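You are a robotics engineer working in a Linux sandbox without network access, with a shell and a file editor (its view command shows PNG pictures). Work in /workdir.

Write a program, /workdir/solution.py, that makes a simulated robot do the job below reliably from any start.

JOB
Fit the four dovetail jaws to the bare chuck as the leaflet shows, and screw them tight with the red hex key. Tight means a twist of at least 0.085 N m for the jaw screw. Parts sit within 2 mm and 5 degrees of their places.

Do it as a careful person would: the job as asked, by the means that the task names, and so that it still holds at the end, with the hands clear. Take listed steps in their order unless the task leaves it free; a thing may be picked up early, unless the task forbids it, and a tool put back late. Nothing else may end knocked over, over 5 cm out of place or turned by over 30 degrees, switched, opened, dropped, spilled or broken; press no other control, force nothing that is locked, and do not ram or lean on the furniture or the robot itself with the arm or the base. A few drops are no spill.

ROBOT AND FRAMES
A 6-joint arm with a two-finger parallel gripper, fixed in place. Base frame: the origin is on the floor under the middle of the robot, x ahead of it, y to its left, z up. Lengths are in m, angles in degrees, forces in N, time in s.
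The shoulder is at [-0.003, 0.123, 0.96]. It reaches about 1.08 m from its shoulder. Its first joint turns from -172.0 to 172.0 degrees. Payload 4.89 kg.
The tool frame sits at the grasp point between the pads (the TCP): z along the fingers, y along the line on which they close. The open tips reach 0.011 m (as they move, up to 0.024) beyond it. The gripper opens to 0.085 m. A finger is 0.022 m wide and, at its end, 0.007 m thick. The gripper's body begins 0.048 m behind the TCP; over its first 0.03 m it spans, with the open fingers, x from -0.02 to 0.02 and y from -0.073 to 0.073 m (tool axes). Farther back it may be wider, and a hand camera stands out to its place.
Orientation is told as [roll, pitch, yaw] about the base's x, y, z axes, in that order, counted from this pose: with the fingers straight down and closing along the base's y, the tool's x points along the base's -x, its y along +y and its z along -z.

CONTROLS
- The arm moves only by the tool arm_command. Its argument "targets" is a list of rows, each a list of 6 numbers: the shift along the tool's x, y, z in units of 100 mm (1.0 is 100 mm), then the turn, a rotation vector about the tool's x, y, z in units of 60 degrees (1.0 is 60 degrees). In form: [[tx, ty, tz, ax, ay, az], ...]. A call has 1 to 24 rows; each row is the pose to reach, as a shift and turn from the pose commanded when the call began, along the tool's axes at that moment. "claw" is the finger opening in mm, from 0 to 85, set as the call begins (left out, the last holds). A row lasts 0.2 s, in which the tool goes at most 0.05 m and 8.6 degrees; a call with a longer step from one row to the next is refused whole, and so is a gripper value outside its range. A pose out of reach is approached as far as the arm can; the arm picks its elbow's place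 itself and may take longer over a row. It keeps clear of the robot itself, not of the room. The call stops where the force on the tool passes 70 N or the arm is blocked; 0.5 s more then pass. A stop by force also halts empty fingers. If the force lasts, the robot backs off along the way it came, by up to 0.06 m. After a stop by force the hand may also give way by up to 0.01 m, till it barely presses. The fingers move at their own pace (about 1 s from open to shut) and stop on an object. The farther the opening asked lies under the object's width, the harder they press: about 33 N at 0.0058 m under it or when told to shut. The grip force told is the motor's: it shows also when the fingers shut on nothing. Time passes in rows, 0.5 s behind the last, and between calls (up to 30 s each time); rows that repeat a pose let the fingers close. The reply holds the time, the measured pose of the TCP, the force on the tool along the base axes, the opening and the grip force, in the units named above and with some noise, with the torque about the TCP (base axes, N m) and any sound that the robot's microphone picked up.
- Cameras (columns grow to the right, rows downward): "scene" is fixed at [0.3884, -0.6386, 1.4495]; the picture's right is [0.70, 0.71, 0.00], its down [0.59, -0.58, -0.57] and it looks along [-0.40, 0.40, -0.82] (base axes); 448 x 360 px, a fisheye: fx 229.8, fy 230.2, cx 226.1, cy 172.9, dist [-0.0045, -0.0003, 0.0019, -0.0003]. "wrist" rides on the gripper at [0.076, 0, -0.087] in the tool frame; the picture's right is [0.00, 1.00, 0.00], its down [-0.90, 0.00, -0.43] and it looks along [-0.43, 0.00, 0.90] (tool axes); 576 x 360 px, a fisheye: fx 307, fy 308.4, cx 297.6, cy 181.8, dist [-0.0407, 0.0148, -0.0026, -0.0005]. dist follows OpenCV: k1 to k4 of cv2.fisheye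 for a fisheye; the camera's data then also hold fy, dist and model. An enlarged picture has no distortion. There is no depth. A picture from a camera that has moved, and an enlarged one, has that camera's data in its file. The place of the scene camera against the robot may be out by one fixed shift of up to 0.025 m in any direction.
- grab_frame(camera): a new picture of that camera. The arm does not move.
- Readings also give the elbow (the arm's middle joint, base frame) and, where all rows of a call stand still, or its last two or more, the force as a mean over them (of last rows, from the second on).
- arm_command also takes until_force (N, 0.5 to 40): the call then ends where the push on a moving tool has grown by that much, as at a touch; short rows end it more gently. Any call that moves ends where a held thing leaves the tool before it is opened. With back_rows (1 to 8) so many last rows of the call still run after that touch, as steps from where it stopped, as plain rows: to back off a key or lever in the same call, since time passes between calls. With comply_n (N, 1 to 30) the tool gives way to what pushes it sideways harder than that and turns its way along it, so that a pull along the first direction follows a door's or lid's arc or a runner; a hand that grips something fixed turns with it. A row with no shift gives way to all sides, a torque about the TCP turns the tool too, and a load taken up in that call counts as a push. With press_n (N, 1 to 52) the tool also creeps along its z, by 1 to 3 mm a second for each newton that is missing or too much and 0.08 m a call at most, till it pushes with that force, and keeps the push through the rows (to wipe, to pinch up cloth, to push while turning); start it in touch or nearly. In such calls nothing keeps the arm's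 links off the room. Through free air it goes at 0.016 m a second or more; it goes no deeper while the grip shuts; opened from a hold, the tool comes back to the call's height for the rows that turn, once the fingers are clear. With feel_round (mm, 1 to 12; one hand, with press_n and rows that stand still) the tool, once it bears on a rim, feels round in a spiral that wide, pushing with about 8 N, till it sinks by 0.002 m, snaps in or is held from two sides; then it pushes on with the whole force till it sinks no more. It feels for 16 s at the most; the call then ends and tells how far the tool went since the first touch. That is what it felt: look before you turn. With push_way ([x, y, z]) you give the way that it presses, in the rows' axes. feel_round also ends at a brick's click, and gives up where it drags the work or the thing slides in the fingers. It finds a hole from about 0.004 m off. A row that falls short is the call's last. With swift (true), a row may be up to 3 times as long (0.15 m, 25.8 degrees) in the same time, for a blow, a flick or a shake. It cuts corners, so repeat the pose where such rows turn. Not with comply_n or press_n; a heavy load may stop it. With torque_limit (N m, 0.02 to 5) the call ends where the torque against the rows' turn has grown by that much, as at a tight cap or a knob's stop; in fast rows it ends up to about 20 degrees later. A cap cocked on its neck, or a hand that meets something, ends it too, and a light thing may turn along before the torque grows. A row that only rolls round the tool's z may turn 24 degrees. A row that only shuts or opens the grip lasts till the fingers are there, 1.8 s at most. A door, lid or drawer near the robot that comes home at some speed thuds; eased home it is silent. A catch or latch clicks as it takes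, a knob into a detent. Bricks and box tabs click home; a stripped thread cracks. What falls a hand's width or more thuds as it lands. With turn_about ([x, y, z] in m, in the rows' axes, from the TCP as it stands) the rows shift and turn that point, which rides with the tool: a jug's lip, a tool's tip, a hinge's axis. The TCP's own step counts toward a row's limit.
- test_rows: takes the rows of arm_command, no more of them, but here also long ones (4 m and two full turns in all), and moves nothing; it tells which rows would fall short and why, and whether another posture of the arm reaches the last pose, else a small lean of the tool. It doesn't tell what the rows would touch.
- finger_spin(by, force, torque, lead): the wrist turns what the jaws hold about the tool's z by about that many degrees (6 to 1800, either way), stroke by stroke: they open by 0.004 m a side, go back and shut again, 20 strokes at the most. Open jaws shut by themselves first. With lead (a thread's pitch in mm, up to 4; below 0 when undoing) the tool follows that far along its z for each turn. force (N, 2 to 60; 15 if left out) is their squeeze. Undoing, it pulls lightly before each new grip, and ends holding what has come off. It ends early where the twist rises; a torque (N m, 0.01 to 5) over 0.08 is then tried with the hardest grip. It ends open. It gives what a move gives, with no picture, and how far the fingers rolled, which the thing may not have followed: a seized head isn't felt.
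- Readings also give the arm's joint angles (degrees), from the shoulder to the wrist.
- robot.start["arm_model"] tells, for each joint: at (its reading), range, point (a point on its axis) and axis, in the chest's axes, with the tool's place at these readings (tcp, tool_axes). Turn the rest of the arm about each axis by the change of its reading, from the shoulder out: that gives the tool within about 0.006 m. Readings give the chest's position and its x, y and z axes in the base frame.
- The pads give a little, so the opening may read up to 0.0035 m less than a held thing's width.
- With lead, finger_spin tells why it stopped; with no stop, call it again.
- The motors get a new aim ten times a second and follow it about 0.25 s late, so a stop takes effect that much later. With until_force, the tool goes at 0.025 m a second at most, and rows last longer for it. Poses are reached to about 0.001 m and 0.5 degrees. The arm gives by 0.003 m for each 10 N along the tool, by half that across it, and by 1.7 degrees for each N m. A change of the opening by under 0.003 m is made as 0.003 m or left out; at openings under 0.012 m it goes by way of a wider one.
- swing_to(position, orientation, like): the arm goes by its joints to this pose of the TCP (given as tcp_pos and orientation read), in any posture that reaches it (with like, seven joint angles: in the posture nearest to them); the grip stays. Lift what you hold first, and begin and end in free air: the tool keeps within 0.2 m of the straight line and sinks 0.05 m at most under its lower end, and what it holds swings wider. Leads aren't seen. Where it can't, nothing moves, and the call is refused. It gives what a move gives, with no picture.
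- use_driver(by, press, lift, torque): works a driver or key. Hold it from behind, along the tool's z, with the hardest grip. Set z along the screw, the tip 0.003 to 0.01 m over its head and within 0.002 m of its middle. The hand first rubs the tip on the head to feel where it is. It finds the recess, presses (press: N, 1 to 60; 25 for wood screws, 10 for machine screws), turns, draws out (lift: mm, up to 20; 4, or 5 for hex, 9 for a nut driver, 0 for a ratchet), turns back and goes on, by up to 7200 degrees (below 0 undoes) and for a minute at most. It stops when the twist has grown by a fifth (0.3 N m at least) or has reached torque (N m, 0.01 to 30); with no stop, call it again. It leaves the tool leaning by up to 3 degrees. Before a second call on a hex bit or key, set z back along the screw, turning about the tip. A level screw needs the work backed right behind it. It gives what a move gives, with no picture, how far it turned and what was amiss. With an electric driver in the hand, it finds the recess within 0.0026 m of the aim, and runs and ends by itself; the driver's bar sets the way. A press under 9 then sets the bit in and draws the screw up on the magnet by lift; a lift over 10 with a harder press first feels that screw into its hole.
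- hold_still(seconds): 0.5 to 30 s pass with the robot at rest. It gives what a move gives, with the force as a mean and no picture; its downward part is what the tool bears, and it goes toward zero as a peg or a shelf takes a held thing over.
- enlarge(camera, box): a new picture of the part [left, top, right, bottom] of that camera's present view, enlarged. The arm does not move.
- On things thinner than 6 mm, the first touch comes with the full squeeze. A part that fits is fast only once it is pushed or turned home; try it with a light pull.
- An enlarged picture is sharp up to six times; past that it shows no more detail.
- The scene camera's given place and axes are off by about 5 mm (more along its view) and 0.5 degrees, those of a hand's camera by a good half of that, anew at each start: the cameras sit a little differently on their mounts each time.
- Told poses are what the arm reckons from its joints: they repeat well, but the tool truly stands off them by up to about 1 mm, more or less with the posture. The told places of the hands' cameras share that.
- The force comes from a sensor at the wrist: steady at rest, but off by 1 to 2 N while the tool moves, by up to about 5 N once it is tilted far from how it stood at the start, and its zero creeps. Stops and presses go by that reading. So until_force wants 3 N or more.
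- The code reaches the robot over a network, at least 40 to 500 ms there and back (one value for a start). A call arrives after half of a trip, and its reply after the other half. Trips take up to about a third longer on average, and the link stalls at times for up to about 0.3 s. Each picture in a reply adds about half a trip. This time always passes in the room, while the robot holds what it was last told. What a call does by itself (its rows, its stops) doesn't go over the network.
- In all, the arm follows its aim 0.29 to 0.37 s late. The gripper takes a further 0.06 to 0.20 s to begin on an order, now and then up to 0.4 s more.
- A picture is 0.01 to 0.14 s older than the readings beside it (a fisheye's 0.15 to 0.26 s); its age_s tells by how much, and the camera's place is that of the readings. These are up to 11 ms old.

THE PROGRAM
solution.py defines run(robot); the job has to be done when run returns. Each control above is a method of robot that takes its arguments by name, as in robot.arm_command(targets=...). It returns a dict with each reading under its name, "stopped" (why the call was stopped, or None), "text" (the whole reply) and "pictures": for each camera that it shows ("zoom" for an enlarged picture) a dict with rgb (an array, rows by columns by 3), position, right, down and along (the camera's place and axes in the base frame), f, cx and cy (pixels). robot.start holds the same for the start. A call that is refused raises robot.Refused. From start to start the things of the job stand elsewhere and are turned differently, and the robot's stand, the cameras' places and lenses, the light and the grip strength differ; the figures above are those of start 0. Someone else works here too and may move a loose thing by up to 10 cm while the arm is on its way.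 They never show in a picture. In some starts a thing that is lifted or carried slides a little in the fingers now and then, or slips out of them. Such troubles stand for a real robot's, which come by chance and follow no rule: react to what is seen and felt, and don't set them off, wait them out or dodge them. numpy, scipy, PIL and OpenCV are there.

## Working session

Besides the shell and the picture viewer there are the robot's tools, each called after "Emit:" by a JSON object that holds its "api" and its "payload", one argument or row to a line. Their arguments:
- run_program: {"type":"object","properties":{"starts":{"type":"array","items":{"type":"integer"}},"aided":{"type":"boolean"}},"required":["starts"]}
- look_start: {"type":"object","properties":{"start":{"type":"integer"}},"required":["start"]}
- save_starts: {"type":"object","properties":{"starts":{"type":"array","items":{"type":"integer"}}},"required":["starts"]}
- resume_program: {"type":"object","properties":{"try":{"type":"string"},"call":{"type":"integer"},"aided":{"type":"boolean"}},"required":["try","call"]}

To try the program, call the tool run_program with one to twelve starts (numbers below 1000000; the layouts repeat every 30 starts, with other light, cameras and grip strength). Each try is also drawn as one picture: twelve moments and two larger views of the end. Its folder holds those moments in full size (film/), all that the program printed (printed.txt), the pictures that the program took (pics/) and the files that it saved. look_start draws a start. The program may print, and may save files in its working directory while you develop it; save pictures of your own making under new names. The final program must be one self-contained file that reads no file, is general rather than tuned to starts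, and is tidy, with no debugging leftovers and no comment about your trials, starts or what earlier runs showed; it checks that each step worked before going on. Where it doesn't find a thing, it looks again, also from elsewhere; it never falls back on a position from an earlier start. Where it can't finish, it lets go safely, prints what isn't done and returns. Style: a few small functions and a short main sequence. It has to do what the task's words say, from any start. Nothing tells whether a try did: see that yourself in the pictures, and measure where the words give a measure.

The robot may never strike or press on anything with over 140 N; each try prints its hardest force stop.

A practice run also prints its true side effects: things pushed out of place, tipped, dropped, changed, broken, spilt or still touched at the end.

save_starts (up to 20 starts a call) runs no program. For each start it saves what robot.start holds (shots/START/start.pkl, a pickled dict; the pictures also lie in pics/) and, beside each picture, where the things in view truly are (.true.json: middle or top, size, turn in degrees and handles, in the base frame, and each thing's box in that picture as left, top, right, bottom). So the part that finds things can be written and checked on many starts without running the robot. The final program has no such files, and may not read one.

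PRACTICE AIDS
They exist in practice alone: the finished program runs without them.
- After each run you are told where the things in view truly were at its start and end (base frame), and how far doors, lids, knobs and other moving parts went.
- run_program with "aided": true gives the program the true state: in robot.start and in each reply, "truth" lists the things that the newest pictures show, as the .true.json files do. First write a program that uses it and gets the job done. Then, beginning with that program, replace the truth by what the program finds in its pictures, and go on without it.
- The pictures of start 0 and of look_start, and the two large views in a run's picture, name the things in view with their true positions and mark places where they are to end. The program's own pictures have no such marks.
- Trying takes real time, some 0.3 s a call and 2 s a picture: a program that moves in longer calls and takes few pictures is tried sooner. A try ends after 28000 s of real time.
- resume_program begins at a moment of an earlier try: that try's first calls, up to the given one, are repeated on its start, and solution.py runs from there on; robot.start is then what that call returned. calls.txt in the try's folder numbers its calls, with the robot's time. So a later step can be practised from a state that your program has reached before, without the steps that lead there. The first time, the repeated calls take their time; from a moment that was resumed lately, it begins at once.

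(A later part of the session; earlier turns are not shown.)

```bash
cd /workdir && md5sum solution.py && wc -l src/*.py && grep -n "SCREW_WITH_SOCKET\|SCREW_LOFT\|SCREW_SHAPE\|\.solid\|def " src/a_vision.py src/b_job.py
```

```text
d7a0dd79c308118d6f38b4dd87fb5aca  solution.py
  347 src/a_vision.py
  873 src/b_job.py
   66 src/z_debug.py
 1286 total
src/a_vision.py:45:def pose(x=0.0, y=0.0, z=0.0, roll=0.0, pitch=0.0, yaw=0.0):
src/a_vision.py:52:def placed(frame, points):
src/a_vision.py:56:def raised(frame, height):
src/a_vision.py:60:def unit(vectors):
src/a_vision.py:64:def heading(vector):
src/a_vision.py:68:def tilt(frame):
src/a_vision.py:72:def tipped(frame, angle):
src/a_vision.py:78:def wrapped(angle, period=360):
src/a_vision.py:82:def gap(a, b):
src/a_vision.py:86:def distance(a, b):
src/a_vision.py:92:def square(half, step):
src/a_vision.py:104:    def __init__(self, *lofts, spacing=1.5):
src/a_vision.py:123:    def lowest(self, place):
src/a_vision.py:126:    def edges(self, eye, creases):
src/a_vision.py:137:    def shadow(self, place, sight, step, size):
src/a_vision.py:147:def ring(radius, z, x=0.0, angles=range(0, 360, 20)):
src/a_vision.py:151:def prism(corners, bottom, top):
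src/a_vision.py:155:def handle_loft():
src/a_vision.py:173:SCREW_LOFT = [ring(radius, z) for radius, z in ((2.4, -18), (2.95, -17.3), (2.95, -6), (4.85, -6), (4.85, -0.6), (4.3, 0))]
src/a_vision.py:174:SCREW_SHAPE, SCREW_WITH_SOCKET = Solid(SCREW_LOFT, spacing=1), Solid(SCREW_LOFT, [ring(2.7, 0.05)], spacing=1)
src/a_vision.py:186:def fingertip(opening):
src/a_vision.py:194:    def __init__(self, picture, tool, opening, error):
src/a_vision.py:199:    def mount(self, error):
src/a_vision.py:204:    def unhidden(self, points):
src/a_vision.py:214:    def colours(self, points):
src/a_vision.py:220:def pixels(lens, points):
src/a_vision.py:230:def spot(view, frame, half, solid, colour, places, count=1):
src/a_vision.py:252:def turned(place, angles):
src/a_vision.py:256:def trace(view, thing, solid, colour, reach):
src/a_vision.py:270:def refine(views, solid, guess, slack, reaches=None, axes=np.eye(4), colour=None):
src/a_vision.py:276:    def state(free):
src/a_vision.py:284:    def misses(free):
src/a_vision.py:300:def blade_evidence(view, key):
src/a_vision.py:307:def follow_blade(view, key):
src/a_vision.py:316:def tumbles(solid, tilts, spins):
src/a_vision.py:322:def sighting(views, point, half, part, places):
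src/a_vision.py:331:def study(views, points, part):
src/a_vision.py:343:            fits.append(refine(views, part.solid, guess, (5, 5, 5, 15, 15, 15), reaches, colour=part.outline))
src/a_vision.py:344:    place, share, _ = max(fits, key=lambda fit: (part.solid.lowest(fit.pose) > BENCH_Z - 0.005, fit.share))
src/a_vision.py:345:    dbg("study", part.name, ranked[0][0], point, share, place, tilt(place), part.solid.lowest(place))  #D
src/b_job.py:2:def middle(thing):
src/b_job.py:3:    return placed(thing.pose, thing.part.solid.middle)
src/b_job.py:6:def upright(place):
src/b_job.py:10:def in_rack(thing):
src/b_job.py:14:def read(view, guess, reach=0.02, turns=range(-12, 13, 6)):
src/b_job.py:27:def jaw_grasps():
src/b_job.py:46:SCREW = Part("screw", SCREW_WITH_SOCKET, SCREW_SHAPE, BLACK, DARK, (0.66, 0.68), (0,),
src/b_job.py:47:             tumbles(SCREW_SHAPE, (0, 60, 78, 100, 120, 180), [0]),
src/b_job.py:59:def pinch_grasps(thing):
src/b_job.py:67:            x, y, z = placed(inv(tips), thing.part.solid.samples[:, 0]).T / MM
src/b_job.py:75:def grasps(thing):
src/b_job.py:86:def posture(tool):
src/b_job.py:96:def hand_balls(opening):
src/b_job.py:110:    def __init__(self, robot):
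src/b_job.py:116:    def note(self, reply):
src/b_job.py:124:    def send(self, steps, **options):
src/b_job.py:128:    def path(self, goal):
src/b_job.py:139:    def move(self, goal, within=0.004, **options):
src/b_job.py:151:    def miss(self, goal):
src/b_job.py:155:            solid = self.load.part.solid
src/b_job.py:159:    def above(self, goal):
src/b_job.py:162:    def shift(self, way, **options):
src/b_job.py:166:    def aim(self, goal, **options):
src/b_job.py:173:    def touch(self, goal, force=4):
src/b_job.py:177:    def lift(self, height):
src/b_job.py:182:    def press(self, force, **options):
src/b_job.py:185:    def grip(self, opening):
src/b_job.py:188:    def release(self):
src/b_job.py:194:    def look(self, at=None, half=0.05):
src/b_job.py:205:    def look_at(self, thing):
src/b_job.py:208:    def measure(self):
src/b_job.py:216:                fits += [refine([view], part.solid, raised(guess, -sag * MM), slack, axes=self.pose, colour=part.outline)
src/b_job.py:218:        sideways = np.array([norm(placed(fit.pose - before, part.solid.corners)[:, :2], axis=1).max() for fit in fits])
src/b_job.py:225:    def holding_at(self, goal):
src/b_job.py:232:def chuck_in(hand, view):
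src/b_job.py:244:def find_chuck(hand):
src/b_job.py:262:def calibrate(hand, chuck):
src/b_job.py:281:    def __init__(self, name, place):
src/b_job.py:285:    def screw(self, height=0.021):
src/b_job.py:294:    def __init__(self, hand, chuck):
src/b_job.py:302:    def overview(self, x=0.0, y=0.03):
src/b_job.py:308:    def measure_limits(self, view):
src/b_job.py:320:    def bushes(self):
src/b_job.py:323:    def guesses(self, view, part):
src/b_job.py:335:    def on_bench(self, point):
src/b_job.py:339:    def known(self):
src/b_job.py:343:    def is_new(self, thing):
src/b_job.py:345:        apart = min(0.02, 0.6 * thing.part.solid.size)
src/b_job.py:347:                   cdist([middle(thing)], placed(other.pose, other.part.solid.samples[:, 0])).min() > 0.0045
src/b_job.py:350:    def found(self, part):
src/b_job.py:353:    def missing(self, part):
src/b_job.py:357:    def search(self, view, part):
src/b_job.py:365:    def leads(self, views, part, plane, half, blind):
src/b_job.py:378:    def hunt(self, views, part):
src/b_job.py:386:            height = part.solid.lowest(place) - BENCH_Z
src/b_job.py:401:    def close_views(self, point, half):
src/b_job.py:403:        def hindrance(tool):
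src/b_job.py:415:    def add(self, thing):
src/b_job.py:420:    def survey(self, wanted):
src/b_job.py:433:    def find_hole(self):
src/b_job.py:442:    def clearance(self, centres, radii, but=None):
src/b_job.py:453:        gaps += [cdist(centres, placed(thing.pose, thing.part.solid.samples[::4, 0])).min(1)
src/b_job.py:457:    def awkwardness(self, tool, opening, but=None):
src/b_job.py:471:    def inward(self, tool, height):
src/b_job.py:480:    def carry_low(self, goal):
src/b_job.py:492:    def travel(self, goal, **options):
src/b_job.py:497:        height = max(0.905, 0.861 + norm(placed(hand.load.pose, part.solid.corners), axis=1).max() if part else 0)
src/b_job.py:507:def suits(grasp, goal):
src/b_job.py:511:def choose(bench, part, goal):
src/b_job.py:523:def last_look(bench, thing):
src/b_job.py:536:def grab(hand, part, place, grasp):
src/b_job.py:552:def take(bench, thing, place, grasp):
src/b_job.py:569:def fetch(bench, part, goal):
src/b_job.py:587:def insert(bench, goal, rim, force):
src/b_job.py:608:def park(bench, goal):
src/b_job.py:617:        rest = pose(*-placed(rest, part.solid.middle)[:2], -part.solid.lowest(rest)) @ rest
src/b_job.py:621:            room = bench.clearance(placed(bench.frame, [(x, y, 0)]), max(0.035, part.solid.size / 2))
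src/b_job.py:639:def set_down(bench, _):
src/b_job.py:647:def put_away(bench, goal):
src/b_job.py:669:def slide_rack(bench, way):
src/b_job.py:684:def make_room(bench, part):
src/b_job.py:699:def holds_screw(view, seat):
src/b_job.py:702:    return (refine([view], SCREW_SHAPE, seat.screw(), (1, 1, 1), colour=DARK).share > 0.42 or
src/b_job.py:703:            any(refine([view], SCREW_SHAPE, guess, (1, 1, 1, 3, 3), colour=DARK).share > 0.54 for guess in leaning))
src/b_job.py:706:def inspect(bench, seat):
src/b_job.py:714:    dbg("inspect", seat.name, share, inv(seat.place) @ jaw, seat.jaw is not None and refine([view], SCREW_SHAPE, seat.screw(), (1, 1, 1), colour=DARK).share)  #D
src/b_job.py:717:def jaw_is_fitted(bench, seat):
src/b_job.py:722:def jaw_askew(bench, seat):
src/b_job.py:731:def fit_jaw(bench, seat):
src/b_job.py:745:def screw_is_set(bench, seat):
src/b_job.py:750:def set_screw(bench, seat):
src/b_job.py:755:def key_tip(hand):
src/b_job.py:759:def key_on_screw(bench, seat):
src/b_job.py:764:def screw_is_tight(_, seat):
src/b_job.py:768:def turn_screw(bench, seat):
src/b_job.py:789:        screw = refine([hand.look(seat.screw()[:3, 3], 0.025)], SCREW_SHAPE, seat.screw(0.0175), (0.3, 0.3, 3), colour=DARK).pose
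src/b_job.py:795:def key_is_back(bench, _):
src/b_job.py:802:def put_key_back(bench, _):
src/b_job.py:808:def rack_is_back(bench, _):
src/b_job.py:812:def slide_rack_back(bench, _):
src/b_job.py:819:def empty_hand(bench):
src/b_job.py:826:def persist(bench, seat, check, action):
src/b_job.py:846:def find_bench(hand):
src/b_job.py:853:def run(robot):
```

```bash
cd /workdir && cat src/a_vision.py
```

```text
"""Fits the four dovetail jaws to the chuck, sets their screws and tightens them with the red hex key.

Everything is found by fitting the parts' shapes to pictures of the wrist camera. Each step is a check and an action,
repeated until the check passes. Poses are 4 x 4 matrices in the base frame; lengths are in m and angles in degrees.
"""
import contextlib
import itertools
from collections import namedtuple

import cv2
import numpy as np
from numpy.linalg import inv, norm
from scipy.ndimage import gaussian_filter1d
from scipy.optimize import least_squares
from scipy.spatial.distance import cdist
from scipy.spatial.transform import Rotation
from scipy.stats import theilslopes

MM = 0.001
BENCH_Z, RACK_Z, SLIDE_Z, KEY_Z = 0.740, 0.770, 0.818, 0.850   # heights of top faces
PLATE = (0.056, 0.076)                           # half the size of the chuck's base plate
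CAMERA = (0.076, 0, -0.087)                      # in the tool frame
DOWN = np.diag([-1.0, 1, -1, 1])                 # fingers straight down
LOOK = 0.09                                      # a last look is taken from this far back
LEAN = 50                                        # the hand leans this far at most
STRETCH = (0.18, 0.812)                          # from shoulder to wrist, with the elbow folded and straight
TWIST = 0.15                                     # N m, safely above the 0.085 asked for
Posture = namedtuple("Posture", "swing twist stretch joints")
Fit = namedtuple("Fit", "pose share camera_error")
Grasp = namedtuple("Grasp", "pose opening width cost direct")
Part = namedtuple("Part", "name solid mark colour outline likeness sags tumbles grasps pinches")
Thing = namedtuple("Thing", "part pose")


class Mishap(Exception):
    """A step did not go as it should."""


class Defeat(Exception):
    """Trying again is of no use."""


# ---------------------------------------------------------------- geometry

def pose(x=0.0, y=0.0, z=0.0, roll=0.0, pitch=0.0, yaw=0.0):
    result = np.eye(4)
    result[:3, :3] = Rotation.from_euler("xyz", [roll, pitch, yaw], degrees=True).as_matrix()
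    result[:3, 3] = x, y, z
    return result


def placed(frame, points):
    return np.asarray(points) @ frame[:3, :3].T + frame[:3, 3]


def raised(frame, height):
    return pose(z=height) @ frame


def unit(vectors):
    return vectors / norm(vectors, axis=-1, keepdims=True)


def heading(vector):
    return np.degrees(np.arctan2(vector[1], vector[0]))


def tilt(frame):
    return np.degrees(np.arccos(np.clip(frame[2, 2], -1, 1)))


def tipped(frame, angle):
    """The frame, turned about its origin until it has this tilt."""
    axes = pose(*frame[:3, 3], yaw=heading(frame[:, 2]))
    return axes @ pose(pitch=angle - tilt(frame)) @ inv(axes) @ frame


def wrapped(angle, period=360):
    return (angle + period / 2) % period - period / 2


def gap(a, b):
    return norm(a[:2, 3] - b[:2, 3])


def distance(a, b):
    """How far apart two poses are, at the worst of a few points 0.05 m from the origin."""
    points = np.vstack([np.zeros(3), 0.05 * np.eye(3)])
    return norm(placed(a, points) - placed(b, points), axis=1).max()


def square(half, step):
    """A flat grid of points round the origin."""
    ticks = np.arange(-round(half / step), round(half / step) + 1) * step
    return np.stack(np.meshgrid(ticks, ticks, [0.0], indexing="ij"), -1)[:, :, 0]


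# ---------------------------------------------------------------- shapes

class Solid:
    """A shape made of lofts, each a row of convex rings of corners (mm). It keeps its triangles
    and points along its edges, with each edge's direction and the normals of its two faces."""

    def __init__(self, *lofts, spacing=1.5):
        triangles, samples = [], []
        for loft in lofts:
            corners = np.reshape(loft, (-1, 3)) * MM
            rings = np.arange(len(corners)).reshape(len(loft), -1)
            walls = [[a[i - 1], a[i], b[i], b[i - 1]] for a, b in zip(rings, rings[1:]) for i in range(len(a))]
            normals = {}
            for face in [rings[0][::-1], rings[-1], *walls]:
                normal = unit(np.cross(corners[face], np.roll(corners[face], -1, 0)).sum(0))
                normals.update({edge: normal for edge in zip(face, np.roll(face, -1))})
                triangles += [corners[[face[0], *pair]] for pair in zip(face[1:], face[2:])]
            for a, b in (edge for edge in normals if edge[0] < edge[1]):
                way = corners[b] - corners[a]
                count = max(1, round(norm(way) / MM / spacing))
                samples += [(corners[a] + way * (i + 0.5) / count, unit(way), normals[a, b], normals[b, a]) for i in range(count)]
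        self.triangles, self.samples = np.array(triangles), np.array(samples)
        self.corners = np.unique(self.triangles.reshape(-1, 3), axis=0)
        self.middle, self.size = (self.corners.min(0) + self.corners.max(0)) / 2, np.ptp(self.corners, axis=0).max()

    def lowest(self, place):
        return placed(place, self.corners)[:, 2].min()

    def edges(self, eye, creases):
        """The edge points in sight from the eye, their directions, and the way across them and outward."""
        points, ways, left, right = np.moveaxis(self.samples, 1, 0)
        facing = np.sign(np.sum(left * (eye - points), 1))
        shown = (facing * np.sum(right * (eye - points), 1) < 0) | creases & (np.sum(left * right, 1) < 0.7)
        points, ways = points[shown], (ways * facing[:, None])[shown]
        weights = (points - eye) @ inv(self.triangles - eye + 1e-9 * np.eye(3))
        covered = ((weights > 1e-6).all(2) & (weights.sum(2) > 1.002)).any(0)
        shown = ~covered & (norm(np.cross(ways, unit(eye - points)), axis=1) > 0.3)
        return points[shown], ways[shown], unit(np.cross(ways, eye - points))[shown]

    def shadow(self, place, sight, step, size):
        """Its silhouette on a square grid in the plane z = 0, seen along that line of sight."""
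        points = placed(place, self.triangles)
        flat = (points - points[..., 2:] * sight / sight[2])[..., 1::-1] / step + size // 2
        picture = np.zeros((size, size), np.uint8)
        for triangle in np.int32(flat * 16):
            cv2.fillConvexPoly(picture, triangle, 1, shift=4)
        return picture


def ring(radius, z, x=0.0, angles=range(0, 360, 20)):
    return [(x + radius * np.cos(a), radius * np.sin(a), z) for a in np.radians(angles)]


def prism(corners, bottom, top):
    return [[(x, y, z) for x, y, *_ in corners] for z in (bottom, top)]


def handle_loft():
    """A bar of 71 x 16 x 16 mm with rounded edges."""
    corners = np.array(ring(1, 0, 0, [quarter + angle for quarter in range(0, 360, 90) for angle in (1, 30, 60, 89)]))[:, :2]
    return [[(side * (31.3 + 4.2 * np.sin(bend)), y, z - 8) for y, z in 3.6 * np.sign(corners) + 4.2 * np.cos(bend) * corners]
            for side in (-1, 1) for bend in np.radians((0, 30, 60, 85)[::side])]


# A jaw's origin lies under it, on the axis of the chuck that it is fitted to; x points outward.
# The origins of the chuck, a screw and the key lie in the middle of their tops.
SLIDES = Solid(*(placed(pose(yaw=yaw), loft) for yaw in (0, 90, 180, 270) for loft in (
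    prism([(13, -9), (46, -9), (46, 9), (13, 9)], -5, 0), [ring(2.7, 0.05, 39, range(0, 360, 45))])), [ring(11, -5)], spacing=3)
SPAN = np.linspace(-43, 43, 9)
JAW_SHAPE = Solid(prism(ring(47.1, 0, 2.8, SPAN) + ring(17, 0, 2.8, (43, -43)), 3, 11.5),
                  *(prism([(19, 9.5 * side), (47.6, 9.5 * side), (38, 27.6 * side)], 0, 3) for side in (1, -1)),
                  np.swapaxes([ring(radius, z, 2.8, SPAN)
                               for radius, z in ((22.6, 11.5), (27.2, 11.5), (27.6, 27.5), (18.3, 27.5))], 0, 1),
                  *([ring(radius, z, x, range(0, 360, 30))]
                    for radius, z, x in ((3.25, 11.55, 39), (3.7, 2.95, 39), (3.7, 2.95, 25))))
SCREW_LOFT = [ring(radius, z) for radius, z in ((2.4, -18), (2.95, -17.3), (2.95, -6), (4.85, -6), (4.85, -0.6), (4.3, 0))]
SCREW_SHAPE, SCREW_WITH_SOCKET = Solid(SCREW_LOFT, spacing=1), Solid(SCREW_LOFT, [ring(2.7, 0.05)], spacing=1)
KEY_SHAPE = Solid(handle_loft(), [ring(5.1, -38), ring(8, -16)], prism(ring(2.8, 0, 0, range(30, 390, 60)), -106, -38))
HANDLE = Solid(handle_loft(), [ring(5.1, -38), ring(8, -16)])
KEY_HOLE = Solid([ring(3.2, 0)])


# ---------------------------------------------------------------- seeing

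# Weights on the logarithms of red, green and blue.
DARK, GREY, BLACK, RED = np.array([(-0.33, -0.34, -0.33), (-1, 0, 1), (-1.5, 0, 0.8), (1, -1, 0)])


def fingertip(opening):
    """How far the fingers reach beyond the TCP at this opening, both in mm."""
    return np.interp(opening, (20, 40, 65, 85), (24.3, 22.5, 17.8, 11))


class View:
    """A picture of the wrist camera; error is how the camera truly sits on its mount."""

    def __init__(self, picture, tool, opening, error):
        self.lens, self.tool, self.opening = picture, tool, opening
        self.image = np.log(cv2.GaussianBlur(picture["rgb"].astype(np.float32), (0, 0), 0.8) + 10)
        self.mount(error)

    def mount(self, error):
        self.pose = self.tool @ pose(*CAMERA) @ error
        told = np.transpose([self.lens[key] for key in ("right", "down", "along")])
        self.pose[:3, :3] = self.pose[:3, :3] @ self.tool[:3, :3].T @ told

    def unhidden(self, points):
        """Which of these points lie in the picture and not behind the hand."""
        u, v = pixels(self.lens, placed(inv(self.pose), points))
        height, width = self.image.shape[:2]
        x, y, z = np.moveaxis(placed(inv(self.tool), points) - CAMERA, -1, 0) / MM
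        x, z = np.maximum(-x, 1e-3), np.maximum(z, 1e-3)
        enters, leaves = 63 / x, np.minimum(np.minimum(88 / x, (88.7 + fingertip(self.opening)) / z), 1)
        hidden = (enters < leaves) & (abs(y) * leaves > self.opening / 2 + 0.6) | (z < 0.8 * x) & (abs(y) > 0.1 * x)
        return (u > 0) & (u < width - 1) & (v > 0) & (v < height - 1) & ~hidden

    def colours(self, points):
        """Log colours at a 2-D array of points."""
        u, v = pixels(self.lens, placed(inv(self.pose), points))
        return cv2.remap(self.image, np.float32(u), np.float32(v), cv2.INTER_LINEAR, None, cv2.BORDER_REPLICATE)


def pixels(lens, points):
    x, y, z = np.moveaxis(points, -1, 0)
    scale = 1 / np.maximum(z, 1e-6)
    if lens.get("model") == "fisheye":
        radius = np.hypot(x, y) + 1e-9
        angle = np.arctan2(radius, z)
        scale = angle * np.polyval([*lens["dist"][::-1], 1], angle ** 2) / radius
    return lens["cx"] + lens["f"] * x * scale, lens["cy"] + lens.get("fy", lens["f"]) * y * scale


def spot(view, frame, half, solid, colour, places, count=1):
    """Slides a solid's silhouettes, in each of these places, over the frame's plane.
    Gives the best matches as (correlation, pose)."""
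    step, sight = solid.size / (40 if half < 0.1 else 22), -placed(inv(frame), view.pose[:3, 3])
    grid, size, scores = square(half + solid.size, step), 2 * round(solid.size / step) + 1, []
    image, seen = np.float32(view.colours(placed(frame, grid)) @ colour), np.float32(view.unhidden(placed(frame, grid)))
    for place in places:
        inside = solid.shadow(place, sight, step, size)
        mask = np.float32(cv2.distanceTransform(1 - inside, cv2.DIST_L2, 3) < size / 12)
        mask /= mask.sum()
        share = np.sum(mask * inside)
        mean, power, cover, match = (cv2.filter2D(layer, -1, np.float32(kernel)) for layer, kernel in (
            (image, mask), (image ** 2, mask), (seen, mask), (image, mask * (inside - share) / np.sqrt(share - share ** 2))))
        scores.append(match / np.sqrt(abs(power - mean ** 2) + 0.06 ** 2) * (cover > 0.8))
    best, found = np.max(scores, 0) * (abs(grid).max(2) < half), []
    for _ in range(count):
        at = np.unravel_index(best.argmax(), best.shape)
        found.append((best[at], frame @ pose(*grid[at]) @ places[np.argmax([score[at] for score in scores])]))
        best[norm(grid - grid[at], axis=-1) < solid.size / 2] = 0
    return found


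def turned(place, angles):
    return [pose(yaw=angle) @ place for angle in angles]


def trace(view, thing, solid, colour, reach):
    """Searches across a solid's edges. Gives their points and directions, the camera's rays to the
    edges found, and how many were looked for. With a colour, only the silhouette counts."""
    points, ways, normals = solid.edges(placed(inv(thing), view.pose[:3, 3]), colour is None)
    across = np.arange(-reach, reach, 0.05 * MM)
    lines = placed(thing, points[:, None] + across[:, None] * normals[:, None])
    slope = gaussian_filter1d(view.colours(lines), 2.5, axis=1, order=1) * 8
    strength = norm(slope @ np.transpose([DARK, 1.5 * GREY, RED]), axis=2) if colour is None else -slope @ colour
    at = (strength * np.exp(-0.5 * (across / reach) ** 2)).argmax(1)
    seen = view.unhidden(placed(thing, points))
    good = seen & (strength.max(1) > 0.04)
    return points[good], ways[good], placed(inv(view.pose), lines[np.arange(len(at)), at][good]), seen.sum()


def refine(views, solid, guess, slack, reaches=None, axes=np.eye(4), colour=None):
    """Fits a solid to the pictures. Slack: how far it may be off along the axes (mm) and about them and,
    with six more, the camera. Gives the pose, the share of its edges that were found and the camera's error."""
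    slack = np.pad(slack, (0, 12 - len(slack))) * np.tile([MM, MM, MM, 1, 1, 1], 2)
    pivot = pose(*placed(guess, solid.middle) - axes[:3, 3]) @ axes

    def state(free):
        values = slack.copy()
        values[slack > 0] *= free
        error = pose(*values[6:])
        for view in views if slack[6] else ():
            view.mount(error)
        return pivot @ pose(*values[:6]) @ inv(pivot) @ guess, error

    def misses(free):
        thing, result = state(free)[0], []
        for view, (points, ways, rays, _) in zip(views, found):
            camera = inv(thing) @ view.pose
            result.append(np.sum((points - camera[:3, 3]) * unit(np.cross(rays @ camera[:3, :3].T, ways)), 1) / MM)
        return np.concatenate(result)

    free = np.zeros(np.count_nonzero(slack))
    for reach in reaches or (4, 3, 2, 1.3, 0.8)[2 * (solid.size < 0.03):]:
        thing = state(free)[0]
        found = [trace(view, thing, solid, colour, reach * MM) for view in views]
        free = least_squares(lambda f: np.append(reach / 2 * np.arctan(misses(f) * 2 / reach), f), free, xtol=1e-3, ftol=1e-3).x
    thing, error = state(free)
    return Fit(thing, np.sum(abs(misses(free)) < 0.35) / max(10, sum(result[3] for result in found)), error)


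def blade_evidence(view, key):
    """How well the outline of the key's blade runs round something dark in the picture."""
    points, _, normals = KEY_SHAPE.edges(placed(inv(key), view.pose[:3, 3]), False)
    inside, outside = view.colours(placed(key, [points - 0.3 * MM * normals, points + 0.3 * MM * normals]))
    return np.sum(np.sqrt(np.clip((inside - outside) @ DARK, 0, 1)) - 0.27, where=points[:, 2] < -0.04)


def follow_blade(view, key):
    """Swings a held key about its handle, as it can swing between the pads, until its blade covers the one in the picture."""
    for span in (2.5, 0.6):
        handle = refine([view], HANDLE, key, (1, 0.5, 3), (2, 1.3, 0.8), axes=view.tool).pose @ pose(z=-0.008)
        swings = [handle @ pose(pitch=angle) @ pose(z=0.008) for angle in sorted(np.arange(-span, span, 0.1), key=abs)]
        key = max(swings, key=lambda swing: blade_evidence(view, swing))
    return key


def tumbles(solid, tilts, spins):
    """Poses with the solid's middle at the origin, tilted every way and spun about its own axis."""
    return [pose(pitch=tilt, yaw=yaw) @ pose(yaw=spin) @ pose(*-solid.middle) for tilt in tilts for spin in spins
            for yaw in np.linspace(0, 360, round(22 * np.sin(np.radians(tilt))) + 1, endpoint=False)]


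def sighting(views, point, half, part, places):
    """Matches a part's silhouettes near a point in each view. Gives the mean correlation and where the sights cross."""
    matches = [spot(view, pose(*point), half, part.mark, part.colour, places)[0] for view in views]
    eyes = np.array([view.pose[:3, 3] for view in views])
    sights = unit(np.array([placed(match, part.mark.middle) for _, match in matches]) - eyes)
    across = np.eye(3) - sights[:, :, None] * sights[:, None]
    return np.mean([score for score, _ in matches]), np.linalg.solve(across.sum(0), np.einsum("nij,nj->i", across, eyes))


def study(views, points, part):
    """Fits a part that may lie any way near one of the points to views from several sides.
    Gives the best correlation of its silhouettes, its pose and the share of its edges that were found."""
    size, some = part.mark.size, part.tumbles[::len(part.tumbles) // 50]
    _, point = max((sighting(views, point, 0.008 + size / 4, part, some) for point in points), key=lambda match: match[0])
    _, point = sighting(views, point, size / 4, part, some)
    ranked = sorted(((*sighting(views, point, size / 6, part, [place]), place) for place in part.tumbles),
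                    key=lambda match: -match[0])
    reaches, fits = (6, 4, 3, 2, 1.3, 0.8, 0.8)[2 * (size < 0.03):], []
    for (_, centre, place), depth in itertools.product(ranked[:120], (0, 4 * MM)[:1 + (size < 0.03)]):
        if len(fits) < 24 or all(fit.share < 0.7 for fit in fits):
            guess = raised(pose(*centre) @ place, -depth)
            fits.append(refine(views, part.solid, guess, (5, 5, 5, 15, 15, 15), reaches, colour=part.outline))
    place, share, _ = max(fits, key=lambda fit: (part.solid.lowest(fit.pose) > BENCH_Z - 0.005, fit.share))
    dbg("study", part.name, ranked[0][0], point, share, place, tilt(place), part.solid.lowest(place))  #D
    return ranked[0][0], place, share
```

```bash
cd /workdir && sed -n 1,440p src/b_job.py
```

```text
def middle(thing):
    return placed(thing.pose, thing.part.solid.middle)


def upright(place):
    return tilt(place) < 10


def in_rack(thing):
    return thing.part is not JAW and upright(thing.pose) and thing.pose[2, 3] > RACK_Z


def read(view, guess, reach=0.02, turns=range(-12, 13, 6)):
    """A thing that rests like the guess, within reach of it and turned by one of the turns, or None."""
    part = guess.part
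    centre = pose(*placed(guess.pose, part.mark.middle))
    places = turned(inv(centre) @ guess.pose, [0] if part is SCREW else turns)
    score, best = spot(view, centre, reach, part.mark, part.colour, places)[0]
    fit = refine([view], part.mark, best, (5, 5, 0, 0, 0, 10 * (part is not SCREW)), colour=part.outline)
    dbg("read", part.name, score, fit.share, fit.pose)  #D
    return Thing(part, fit.pose) if fit.share > 0.55 and score > part.likeness[0] else None


# ---------------------------------------------------------------- parts and how to hold them

def jaw_grasps():
    """Across the wall or by the wall's ends; only an upright hand across the wall fits between the other jaws."""
    ways = (90, 24, 12.7), (-90, 24, 12.7), (0, 50, 37), (180, 50, 37)
    for (turn, opening, width), lean in itertools.product(ways, range(-32, 33, 8)):
        tips = pose(0.0238, 0, 0.0145 + 0.011 * np.sin(np.radians(abs(lean))), yaw=turn) @ DOWN @ pose(pitch=lean)
        yield Grasp(tips @ pose(z=-0.0243), opening, width, abs(lean) / 8 + opening / 24, lean == 0 and opening == 24)


# A part is spotted by its mark, the piece of its solid that has the colour, with a correlation above its likeness:
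# the first where it stands as usual, the second where it has fallen.
# Its sags (mm) are how far it may have sunk between the pads, its tumbles the ways in which it may lie.
# A pinch is a point on a part (mm), the line along which the pads may close there, and the width between them;
# slanted lines are a last choice for cramped places.
# In a screw's usual grasp the pads sit outward of it, to pass the jaw's wall.
X, Y, Z = np.eye(3)
JAW = Part("jaw", JAW_SHAPE, JAW_SHAPE, GREY, None, (0, 0.5), (0, 4),
           tumbles(JAW_SHAPE, (0, 22, 45, 68, 90, 115, 141, 160, 180), range(0, 360, 24)), list(jaw_grasps()),
           [((23.8, 0, 20), X, 12.7), ((22.9, 0, 22), Y, 37), ((37.2, 0, 7), Y, 64.2),
            ((36, 20, 6), Z, 11.5), ((36, -20, 6), Z, 11.5)])
SCREW = Part("screw", SCREW_WITH_SOCKET, SCREW_SHAPE, BLACK, DARK, (0.66, 0.68), (0,),
             tumbles(SCREW_SHAPE, (0, 60, 78, 100, 120, 180), [0]),
             [Grasp(pose(0.005, 0, 0.019, yaw=turn) @ DOWN, 20, 9.7, 0, True) for turn in (180, 0)],
             [((0, 0, z), np.array(line), width) for z, width in ((-3, 9.7), (-13, 5.5))
              for line in ring(1, 0, 0, range(0, 180, 30))] + [((0, 0, -9), Z, 18)] +
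             [((0, 0, -8), np.array(line), width) for slant, width in ((30, 19), (60, 15))
              for line in ring(np.sin(np.radians(slant)), np.cos(np.radians(slant)), 0, range(0, 360, 45))])
KEY = Part("key", KEY_SHAPE, HANDLE, RED, None, (0.76, 0.68), range(0, 31, 3),
           tumbles(HANDLE, (70, 90, 110, 180), range(0, 180, 20)),
           [Grasp(pose(z=-0.012, yaw=turn) @ DOWN, 30, 15.6, 0, True) for turn in (0, 180)],
           [((0, 0, -8), X, 71), ((0, 0, -8), Y, 15.6), ((22, 0, -8), Z, 15.6), ((-22, 0, -8), Z, 15.6)])


def pinch_grasps(thing):
    """Grasps for a thing that has fallen over or is hard to reach, each with the pose that the level pads give it."""
    for point, line, width in thing.part.pinches:
        risk, line = 27 if 0 < abs(line[2]) < 1 else 15, thing.pose[:3, :3] @ line
        frame = pose(*placed(thing.pose, np.array(point) * MM), yaw=heading(line))
        place = frame @ pose(pitch=np.degrees(np.arcsin(0.999 * line[2]))) @ inv(frame) @ thing.pose
        for turn, lean, offset, depth in itertools.product((90, -90), range(-LEAN, LEAN + 1, 10), (-9, -6, 0, 6, 9), (2.5, 4, 6)):
            tips = inv(place) @ frame @ pose(yaw=turn) @ DOWN @ pose(pitch=lean) @ pose(offset * MM, 0, depth * MM)
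            x, y, z = placed(inv(tips), thing.part.solid.samples[:, 0]).T / MM
            in_the_way = (abs(x) < 12) & (abs(y) > width / 2 + 1.5) & (z < 1) | (x > -40) & (z < -65)
            if abs(line[2]) < 0.5 and not in_the_way.any():
                slant = tilt(tips @ DOWN)
                cost = slant / 10 + 4 * (slant > LEAN) + (lean / 30) ** 2 + abs(offset) / 6 - depth / 2 + 3 * abs(line[2]) + risk
                yield place, Grasp(tips @ pose(z=-fingertip(width) * MM), min(85, width + 12), width, cost, False)


def grasps(thing):
    """All grasps on a thing, each with the pose that the thing then has."""
    if upright(thing.pose):
        spins = (0, 180) if thing.part is SCREW else (0,)
        yield from ((thing.pose @ pose(yaw=spin), grasp) for grasp in thing.part.grasps for spin in spins)
    if not in_rack(thing):
        yield from pinch_grasps(thing)


# ---------------------------------------------------------------- moving

def posture(tool):
    """The arm's heading, the angle of its last joint, its stretch from the shoulder and where its wrist joints lie."""
    wrist, shoulder = placed(tool, (0, 0, -0.242)), (0.06, 0, 0.96)
    swing = heading(wrist - shoulder) - np.degrees(np.arcsin(0.133 / max(0.133, norm((wrist - shoulder)[:2]))))
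    side = pose(yaw=swing)[:3, 1]
    outward = unit(np.cross(tool[:3, 2], side))
    joints = [wrist, wrist - 0.1 * outward, wrist - 0.1 * outward - 0.133 * side]
    return Posture(swing, heading((-outward @ tool[:3, 0], outward @ tool[:3, 1])), norm(joints[2] - shoulder), joints)


def hand_balls(opening):
    """Balls (x, y, z, radius) that cover the hand, in the tool frame."""
    balls = [(0, 0, -75, 38), (0, 0, -120, 40), (0, 0, -170, 45), (76, 0, -100, 30), (40, 0, -110, 30)]
    half, tip = opening / 2, fingertip(opening - 12)
    for side in (-1, 1):
        balls += [(x, side * (half + 3.5), tip - 5.3, 5) for x in (-7, 7)]
        balls += [(x, side * (half + y), tip, 0) for x in (-11, 11) for y in (0, 7)]
        balls += [(0, side * (half + 8), tip - 26, 12), (0, side * (half + 18), -25, 16), (0, side * 45, -55, 22)]
    return np.array(balls) * MM


class Hand:
    """The arm, the fingers and the wrist camera. The load is the thing held, in the tool frame."""

    def __init__(self, robot):
        self.robot, self.camera_error = robot, np.eye(4)
        self.load = self.grasp = None
        self.note(robot.start)
        self.first = self.look()

    def note(self, reply):
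        self.pose = pose(*reply["tcp_pos"], *reply["orientation"]) @ DOWN
        self.width, self.force = reply["grip_width"] / MM, norm(reply["wrist_force"])
        if self.load and self.width < self.grasp.width / 2:
            name, self.load = self.load.part.name, None
            raise Mishap(f"the {name} slipped out of the fingers")
        return reply["stopped"]

    def send(self, steps, **options):
        rows = [[*step[:3, 3] * 10, *Rotation.from_matrix(step[:3, :3]).as_rotvec(degrees=True) / 60] for step in steps]
        return self.note(self.robot.arm_command(targets=np.array(rows).tolist(), **options))

    def path(self, goal):
        """Steps along the straight line to the goal that turn the way the last joint can go."""
        start, end = posture(self.pose), posture(goal)
        turn, shift = end.twist - end.swing - start.twist + start.swing, inv(self.pose) @ goal
        lean = Rotation.from_matrix((shift @ pose(yaw=-turn))[:3, :3]).as_rotvec()
        count = int(max(norm(shift[:3, 3]) / 0.04, (abs(turn) + np.degrees(norm(lean))) / 8)) + 1
        for share in np.arange(1, count + 1) / count:
            step = pose(*shift[:3, 3] * share, yaw=turn * share)
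            step[:3, :3] = Rotation.from_rotvec(lean * share).as_matrix() @ step[:3, :3]
            yield step

    def move(self, goal, within=0.004, **options):
        """Goes to the goal through free air."""
        for _ in range(4):
            start, steps = self.pose, list(self.path(goal))[:20]
            stopped = self.send(steps + steps[-1:], **options)
            if stopped or self.force > 12:
                self.send([next(self.path(start))])
                raise Mishap(stopped or "the hand met something")
            if distance(self.pose, goal) < within:
                return
        raise Mishap("the arm fell short")

    def miss(self, goal):
        """The way, in the tool frame, from the fingertips or the foot of the load to where the goal has them."""
        point = (0, 0, 0.024)
        if self.load:
            solid = self.load.part.solid
            point = placed(self.load.pose, (*solid.middle[:2], solid.corners[:, 2].min()))
        return placed(inv(self.pose) @ goal, point) - point

    def above(self, goal):
        return -self.pose[2, :3] @ self.miss(goal)

    def shift(self, way, **options):
        count = int(norm(way) / 0.02) + 1
        return self.send([pose(*way * min(1, row / count)) for row in range(1, count + 2)], **options)

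    def aim(self, goal, **options):
        """Goes to the goal as exactly as the arm can."""
        self.move(goal, **options)
        for _ in range(3):
            if norm(self.miss(goal)) > 0.25 * MM:
                self.shift(self.miss(goal))

    def touch(self, goal, force=4):
        """Goes gently towards the goal; tells whether something was in the way."""
        return bool(self.shift(self.miss(goal), until_force=force))

    def lift(self, height):
        stopped = self.shift(self.pose[2, :3] * height)
        if stopped:
            raise Mishap(stopped)

    def press(self, force, **options):
        self.send([np.eye(4)] * 4, press_n=force, push_way=(-self.pose[2, :3]).tolist(), **options)

    def grip(self, opening):
        self.send([np.eye(4)], claw=opening)

    def release(self):
        """Opens the fingers and draws them back."""
        self.load = None
        self.grip(self.grasp.opening - 3)
        self.shift(np.array([0, 0, -0.05]))

    def look(self, at=None, half=0.05):
        """The whole picture, or an enlargement of what lies within half of a point."""
        if at is None:
            return View(self.robot.grab_frame(camera="wrist")["pictures"]["wrist"], self.pose, self.width, self.camera_error)
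        first = self.first
        point = placed(inv(first.pose) @ first.tool @ inv(self.pose), at[:3])
        reach = np.clip(half / norm(point) * first.lens["f"], 48, 180)
        u, v = np.clip(pixels(first.lens, point), reach, np.array(first.image.shape[1::-1]) - reach)
        box = [int(u - reach), int(v - reach), int(u + reach), int(v + reach)]
        return View(self.robot.enlarge(camera="wrist", box=box)["pictures"]["zoom"], self.pose, self.width, self.camera_error)

    def look_at(self, thing):
        return self.look(placed(thing.pose, thing.part.mark.middle), 0.012 + 0.55 * thing.part.mark.size)

    def measure(self):
        """Sees how the load sits, for it may sink, slide or turn between the pads; tells whether it was clearly seen."""
        part, before, pads, fits = self.load.part, self.pose @ self.load.pose, self.pose @ pose(z=0.015), []
        view, firm = self.look_at(Thing(part, before)), self.grasp.direct and part is not JAW
        slack = (1, 0.5, 3, 0.5, 1.5 * (part is SCREW), 0) if firm else (3, 0.5, 3, 0.5, 4, 4 * (part is JAW))
        for slide, turn, twist in itertools.product((0, -4, 4), (0, -5, 5), (0, -6, 6)[:1 + 2 * (part is JAW)]):
            if all(fit.share < (0.5 if part is SCREW else 0.8) for fit in fits):
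                guess = pads @ pose(slide * MM, pitch=turn, yaw=twist) @ inv(pads) @ before
                fits += [refine([view], part.solid, raised(guess, -sag * MM), slack, axes=self.pose, colour=part.outline)
                         for sag in part.sags]
        sideways = np.array([norm(placed(fit.pose - before, part.solid.corners)[:, :2], axis=1).max() for fit in fits])
        fit = fits[np.argmax([fit.share for fit in fits] - (30 if firm else 5) * sideways)]
        if fit.share > 0.6:
            self.load = Thing(part, inv(self.pose) @ (follow_blade(view, fit.pose) if firm and part is KEY else fit.pose))
        dbg("measure", part.name, [round(f.share, 2) for f in (fits[0], fit)], self.load.pose @ self.grasp.pose)  #D
        return fit.share > 0.6

    def holding_at(self, goal):
        """The tool pose that has the load at the goal."""
        return goal @ inv(self.load.pose)


# ---------------------------------------------------------------- the workplace

def chuck_in(hand, view):
    """The chuck's pose, with x away from the robot, if the view shows its cross of dark slides."""
    for score, guess in spot(view, pose(*hand.pose[:2, 3], SLIDE_Z), 0.8, SLIDES, DARK, turned(pose(), range(0, 90, 6)), 2):
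        if score > 0.5:
            close = hand.look(guess[:3, 3], 0.08)
            _, guess = spot(close, guess, 0.02, SLIDES, DARK, turned(pose(), range(-6, 7, 2)))[0]
            chuck, share, _ = refine([close], SLIDES, guess, (5, 5, 0, 0, 0, 3), colour=DARK)
            dbg("find_chuck", score, share, chuck)  #D
            if share > 0.5:
                return chuck @ pose(yaw=90 * round((heading(chuck[:, 3]) - heading(chuck[:, 0])) / 90))


def find_chuck(hand):
    """Looks round from above, far enough out for the elbow to clear the robot's body.
    While the chuck is not in sight, goes on to whatever looks most like the red key."""
    place, keys = (max(0.42, hand.pose[0, 3]), hand.pose[1, 3]), []
    for _ in range(4):
        for pitch, yaw in ((0, 0), (-20, 0), (-20, -35), (-20, 35), (-20, 70)):
            hand.move(pose(*place, 1.32, 0, pitch, yaw) @ DOWN @ pose(z=0.12), claw=85)
            view = hand.look()
            chuck = chuck_in(hand, view)
            if chuck is not None:
                return chuck
            keys += spot(view, pose(*place, KEY_Z), 0.8, HANDLE, RED, turned(pose(), range(0, 180, 12)), 2)
        _, key = max(keys, key=lambda match: match[0])
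        keys = [(score - (gap(other, key) < 0.1), other) for score, other in keys]
        place = unit(key[:2, 3]) * np.clip(norm(key[:2, 3]) - 0.1, 0.55, 0.75)
    raise Mishap("the chuck is not to be seen")


def calibrate(hand, chuck):
    """Measures the chuck, and with it how the camera sits on the hand, from five sides."""
    views = []
    for x, y, z, yaw in ((-0.04, 0.06, 0.15, 0), (-0.04, -0.06, 0.15, 0), (0, 0, 0.06, 0), (0, 0, 0.06, -90), (0, 0, 0.06, 90)):
        hand.move(chuck @ pose(x, y, z, yaw=yaw) @ DOWN)
        views.append(hand.look(chuck[:3, 3], 0.07))
        if len(views) == 1:
            chuck = spot(views[0], chuck, 0.03, SLIDES, DARK, turned(pose(), range(-4, 5)))[0][1]
    chuck, share, hand.camera_error = refine(views, SLIDES, chuck, (5, 5, 0, 0, 0, 3, 3, 3, 4, 0.4, 0.4, 0.4),
                                             (9, 6, 4, 2.5, 1.5, 1, 0.8))
    dbg("calibrate", share, chuck, hand.camera_error)  #D
    if share < 0.55:
        raise Mishap("the chuck could not be measured")
    return chuck


class Seat:
    """A jaw's place on the chuck, and how far the work on it has come."""

    def __init__(self, name, place):
        self.name, self.place, self.jaw = name, place, None
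        self.tried = self.screwed = self.stalled = self.tight = False

    def screw(self, height=0.021):
        """The screw's pose with its top at this height over the jaw's foot."""
        return self.jaw @ pose(0.039, 0, height)


class Bench:
    """What stands round the chuck. Its frame lies on the bench under the chuck; the rack's lies at the
    mouth of the key's hole, with y along the rack."""

    def __init__(self, hand, chuck):
        self.hand, self.frame = hand, raised(chuck, BENCH_Z - SLIDE_Z)
        self.seats = [Seat(name, chuck @ pose(z=-0.003, yaw=yaw))
                      for name, yaw in (("right", -90), ("left", 90), ("far", 0), ("near", 180))]
        self.things, self.failed_grasps, self.vacated, self.rack, self.pulled = [], [], [], None, np.zeros(3)
        self.left, self.leaflet = 0.2, (0, 0.2)
        self.measure_limits(self.overview())

    def overview(self, x=0.0, y=0.03):
        self.travel(self.frame @ pose(x, y, 0.36) @ DOWN)
        if self.hand.width < 80:
            self.hand.grip(85)
        return self.hand.look()

    def measure_limits(self, view):
        """Finds the bench's edge by the wall, and the foot of the leaflet."""
        grid = square(0.34, 0.004)
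        x, y = grid[:, 0, 0], grid[0, :, 1]
        colours = view.colours(placed(self.frame, grid))
        across = np.median(colours[abs(x) < 0.16], 0)
        self.left = y[(norm(across - gaussian_filter1d(across, 4, axis=0), axis=1) * (y > 0.12)).argmax()] - 0.004
        wood = abs(colours @ GREY - np.median(across @ GREY)) < 0.25
        feet = x[np.cumsum(wood[:, abs(y) < 0.1] - 0.2, 0).argmax(0)]
        self.leaflet = theilslopes(feet, y[abs(y) < 0.1])[:2]
        dbg("limits", self.left, self.leaflet)  #D

    def bushes(self):
        return [self.rack @ pose(0, 0.0535 + 0.046 * index, 0.013, yaw=90) for index in (3, 2, 1, 0)]

    def guesses(self, view, part):
        """Where an overview suggests that things of this part stand."""
        if part is SCREW:
            return self.bushes() if self.rack is not None else []
        if part is KEY:
            matches = spot(view, raised(self.frame, KEY_Z - BENCH_Z), 0.33, HANDLE, RED, turned(pose(), range(0, 180, 6)), 2)
        else:
            matches = spot(view, self.frame @ pose(-0.04, 0.04), 0.3, part.mark, GREY,
                           turned(pose(-0.0325), range(0, 360, 15)), 10)
        return [guess for score, guess in matches if score > 0.5 and self.on_bench(placed(guess, part.mark.middle))
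                and norm(placed(inv(self.frame) @ guess, part.mark.middle)[:2]) > 0.05]

    def on_bench(self, point):
        x, y, _ = placed(inv(self.frame), point)
        return x < np.polyval(self.leaflet, y) + 0.03 and -0.26 < y < self.left

    def known(self):
        """The loose things that have been found, and the screws that are set."""
        return self.things + [Thing(SCREW, seat.screw()) for seat in self.seats if seat.screwed]

    def is_new(self, thing):
        """Whether it is neither a known thing nor a piece of one."""
        apart = min(0.02, 0.6 * thing.part.solid.size)
        return all(norm((middle(thing) - middle(other))[:2]) > apart if other.part is thing.part else
                   cdist([middle(thing)], placed(other.pose, other.part.solid.samples[:, 0])).min() > 0.0045
                   for other in self.known())

    def found(self, part):
        return [thing for thing in self.things if thing.part is part]

    def missing(self, part):
        loose = 1 if part is KEY else sum(seat.jaw is None if part is JAW else not seat.screwed for seat in self.seats)
        return loose > len(self.found(part))

    def search(self, view, part):
        """Adds the things of this part that an overview shows."""
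        for guess in (Thing(part, place) for place in self.guesses(view, part)):
            if self.missing(part) and self.is_new(guess):
                thing = read(self.hand.look_at(guess), guess, 0.015, range(0, 360, 6) if part is JAW else range(-12, 13, 6))
                if thing and self.is_new(thing) and any(abs(placed(inv(self.frame), middle(thing))[:2]) > PLATE):
                    self.add(thing)

    def leads(self, views, part, plane, half, blind):
        """Where the overviews show, on a plane, something like a fallen thing of this part that no known thing explains,
        best first. Blind is a ball to leave out. Each lead is a few points on the line of sight."""
        places = part.tumbles[::len(part.tumbles) // 40]
        matches = [(score, placed(guess, part.mark.middle), view.pose[:3, 3]) for view in views
                   for score, guess in spot(view, plane, half, part.mark, part.colour, places, 25) if score > 0.4]
        explained = [blind]
        for _, point, eye in sorted(matches, key=lambda match: -match[0]):
            balls = explained + [(placed(thing.pose, thing.part.mark.middle), thing.part.mark.size / 2) for thing in self.known()]
            if self.on_bench(point) and all(norm(np.cross(unit(point - eye), centre - eye)) > radius for centre, radius in balls):
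                explained.append((point, 0.008 + part.mark.size / 3))
                yield np.linspace(point, point + 0.03 * (eye - point) / (eye - point)[2], 3)

    def hunt(self, views, part):
        """Looks closely at each lead. A doubtful find counts only if there is no better and no grasp has failed on it."""
        low = self.leads(views, part, self.frame @ pose(-0.04, 0, 0.008), 0.28, (placed(self.frame, (0, 0, 0.06)), 0.05))
        high = self.leads(views, part, self.frame @ pose(z=0.091), 0.048, (placed(self.frame, (0, 0, 0.09)), 0.025))
        doubtful = []
        for points in itertools.chain(*(itertools.islice(leads, count)
                                        for leads, count in ((low, 3), (high, 4 * (part is SCREW)), (low, 17)))):
            likeness, place, share = study(self.close_views(points[1], 0.03 + 0.8 * part.mark.size), points, part)
            height = part.solid.lowest(place) - BENCH_Z
            thing = Thing(part, raised(place, max(0, -height)))
            on_chuck = part is SCREW and share > 0.65 and 0.075 < height < 0.092
            if (on_chuck or share > 0.48 and -0.005 < height < 0.04) and self.is_new(thing):
                if likeness > part.likeness[1]:
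                    dbg("hunt", part.name)  #D
                    self.add(thing)
                elif min(likeness, share) > 0.55 and all(gap(place, failed) > 0.03 for failed in self.failed_grasps):
                    doubtful.append((likeness + share, thing))
            if not self.missing(part):
                return
        if doubtful:
            dbg("hunt", "doubtful", max(doubtful, key=lambda find: find[0])[1].pose)  #D
            self.add(max(doubtful, key=lambda find: find[0])[1])

    def close_views(self, point, half):
        """Pictures of a point from the three sides where the least stands in the way."""
        def hindrance(tool):
            sight = np.linspace(point, placed(tool, CAMERA), 12)[1:]
            return (abs(posture(tool).twist) > 165) - self.clearance(sight, 0.3 * norm(sight - point, axis=1))

        tools = [self.inward(pose(*point, yaw=heading(point) + turn) @ DOWN, 0.92) for turn in range(-150, 151, 60)]
        tools = sorted(tools, key=hindrance)[:3]
        views = []
        for tool in sorted(tools, key=lambda tool: posture(tool).twist):
            self.travel(tool)
            views.append(self.hand.look(point, half))
        return views

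    def add(self, thing):
        if thing.part is KEY and upright(thing.pose) and (self.rack is None or gap(self.rack, thing.pose) > 0.015):
            self.rack = thing.pose @ pose(z=RACK_Z - KEY_Z, yaw=180 * (thing.pose[:3, 1] @ self.frame[:3, 0] > 0))
        self.things.append(thing)

    def survey(self, wanted):
        """Looks from more and more places until the key, the loose jaws and the wanted part are all found."""
        self.things, views, parts = [], [], (KEY, JAW, SCREW)[:2 + (wanted is SCREW)]
        for place in ((0, 0.03), (-0.18, 0.03), (-0.1, 0.14), (0, -0.12), (-0.2, -0.1)):
            if any(map(self.missing, parts)):
                views.append(self.overview(*place))
                for part in filter(self.missing, parts):
                    self.search(views[-1], part)
                if wanted is SCREW and self.missing(SCREW):
                    views.append(self.hand.look(self.frame[:3, 3], 0.11))
        for part in filter(self.missing, parts):
            self.hunt(views, part)

    def find_hole(self):
        """Measures where the key's hole is; a key in the hand hangs just over it."""
        tools = [raised(self.rack, 0.136) @ grasp.pose for grasp in KEY.grasps]
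        self.travel(min(tools, key=lambda tool: abs(posture(tool).twist)))
        score, hole = spot(self.hand.look(self.rack[:3, 3], 0.025), self.rack, 0.012, KEY_HOLE, DARK, [pose()])[0]
        dbg("key hole", score, inv(self.rack) @ hole)  #D
        if score > 0.6:
            self.rack = hole
```

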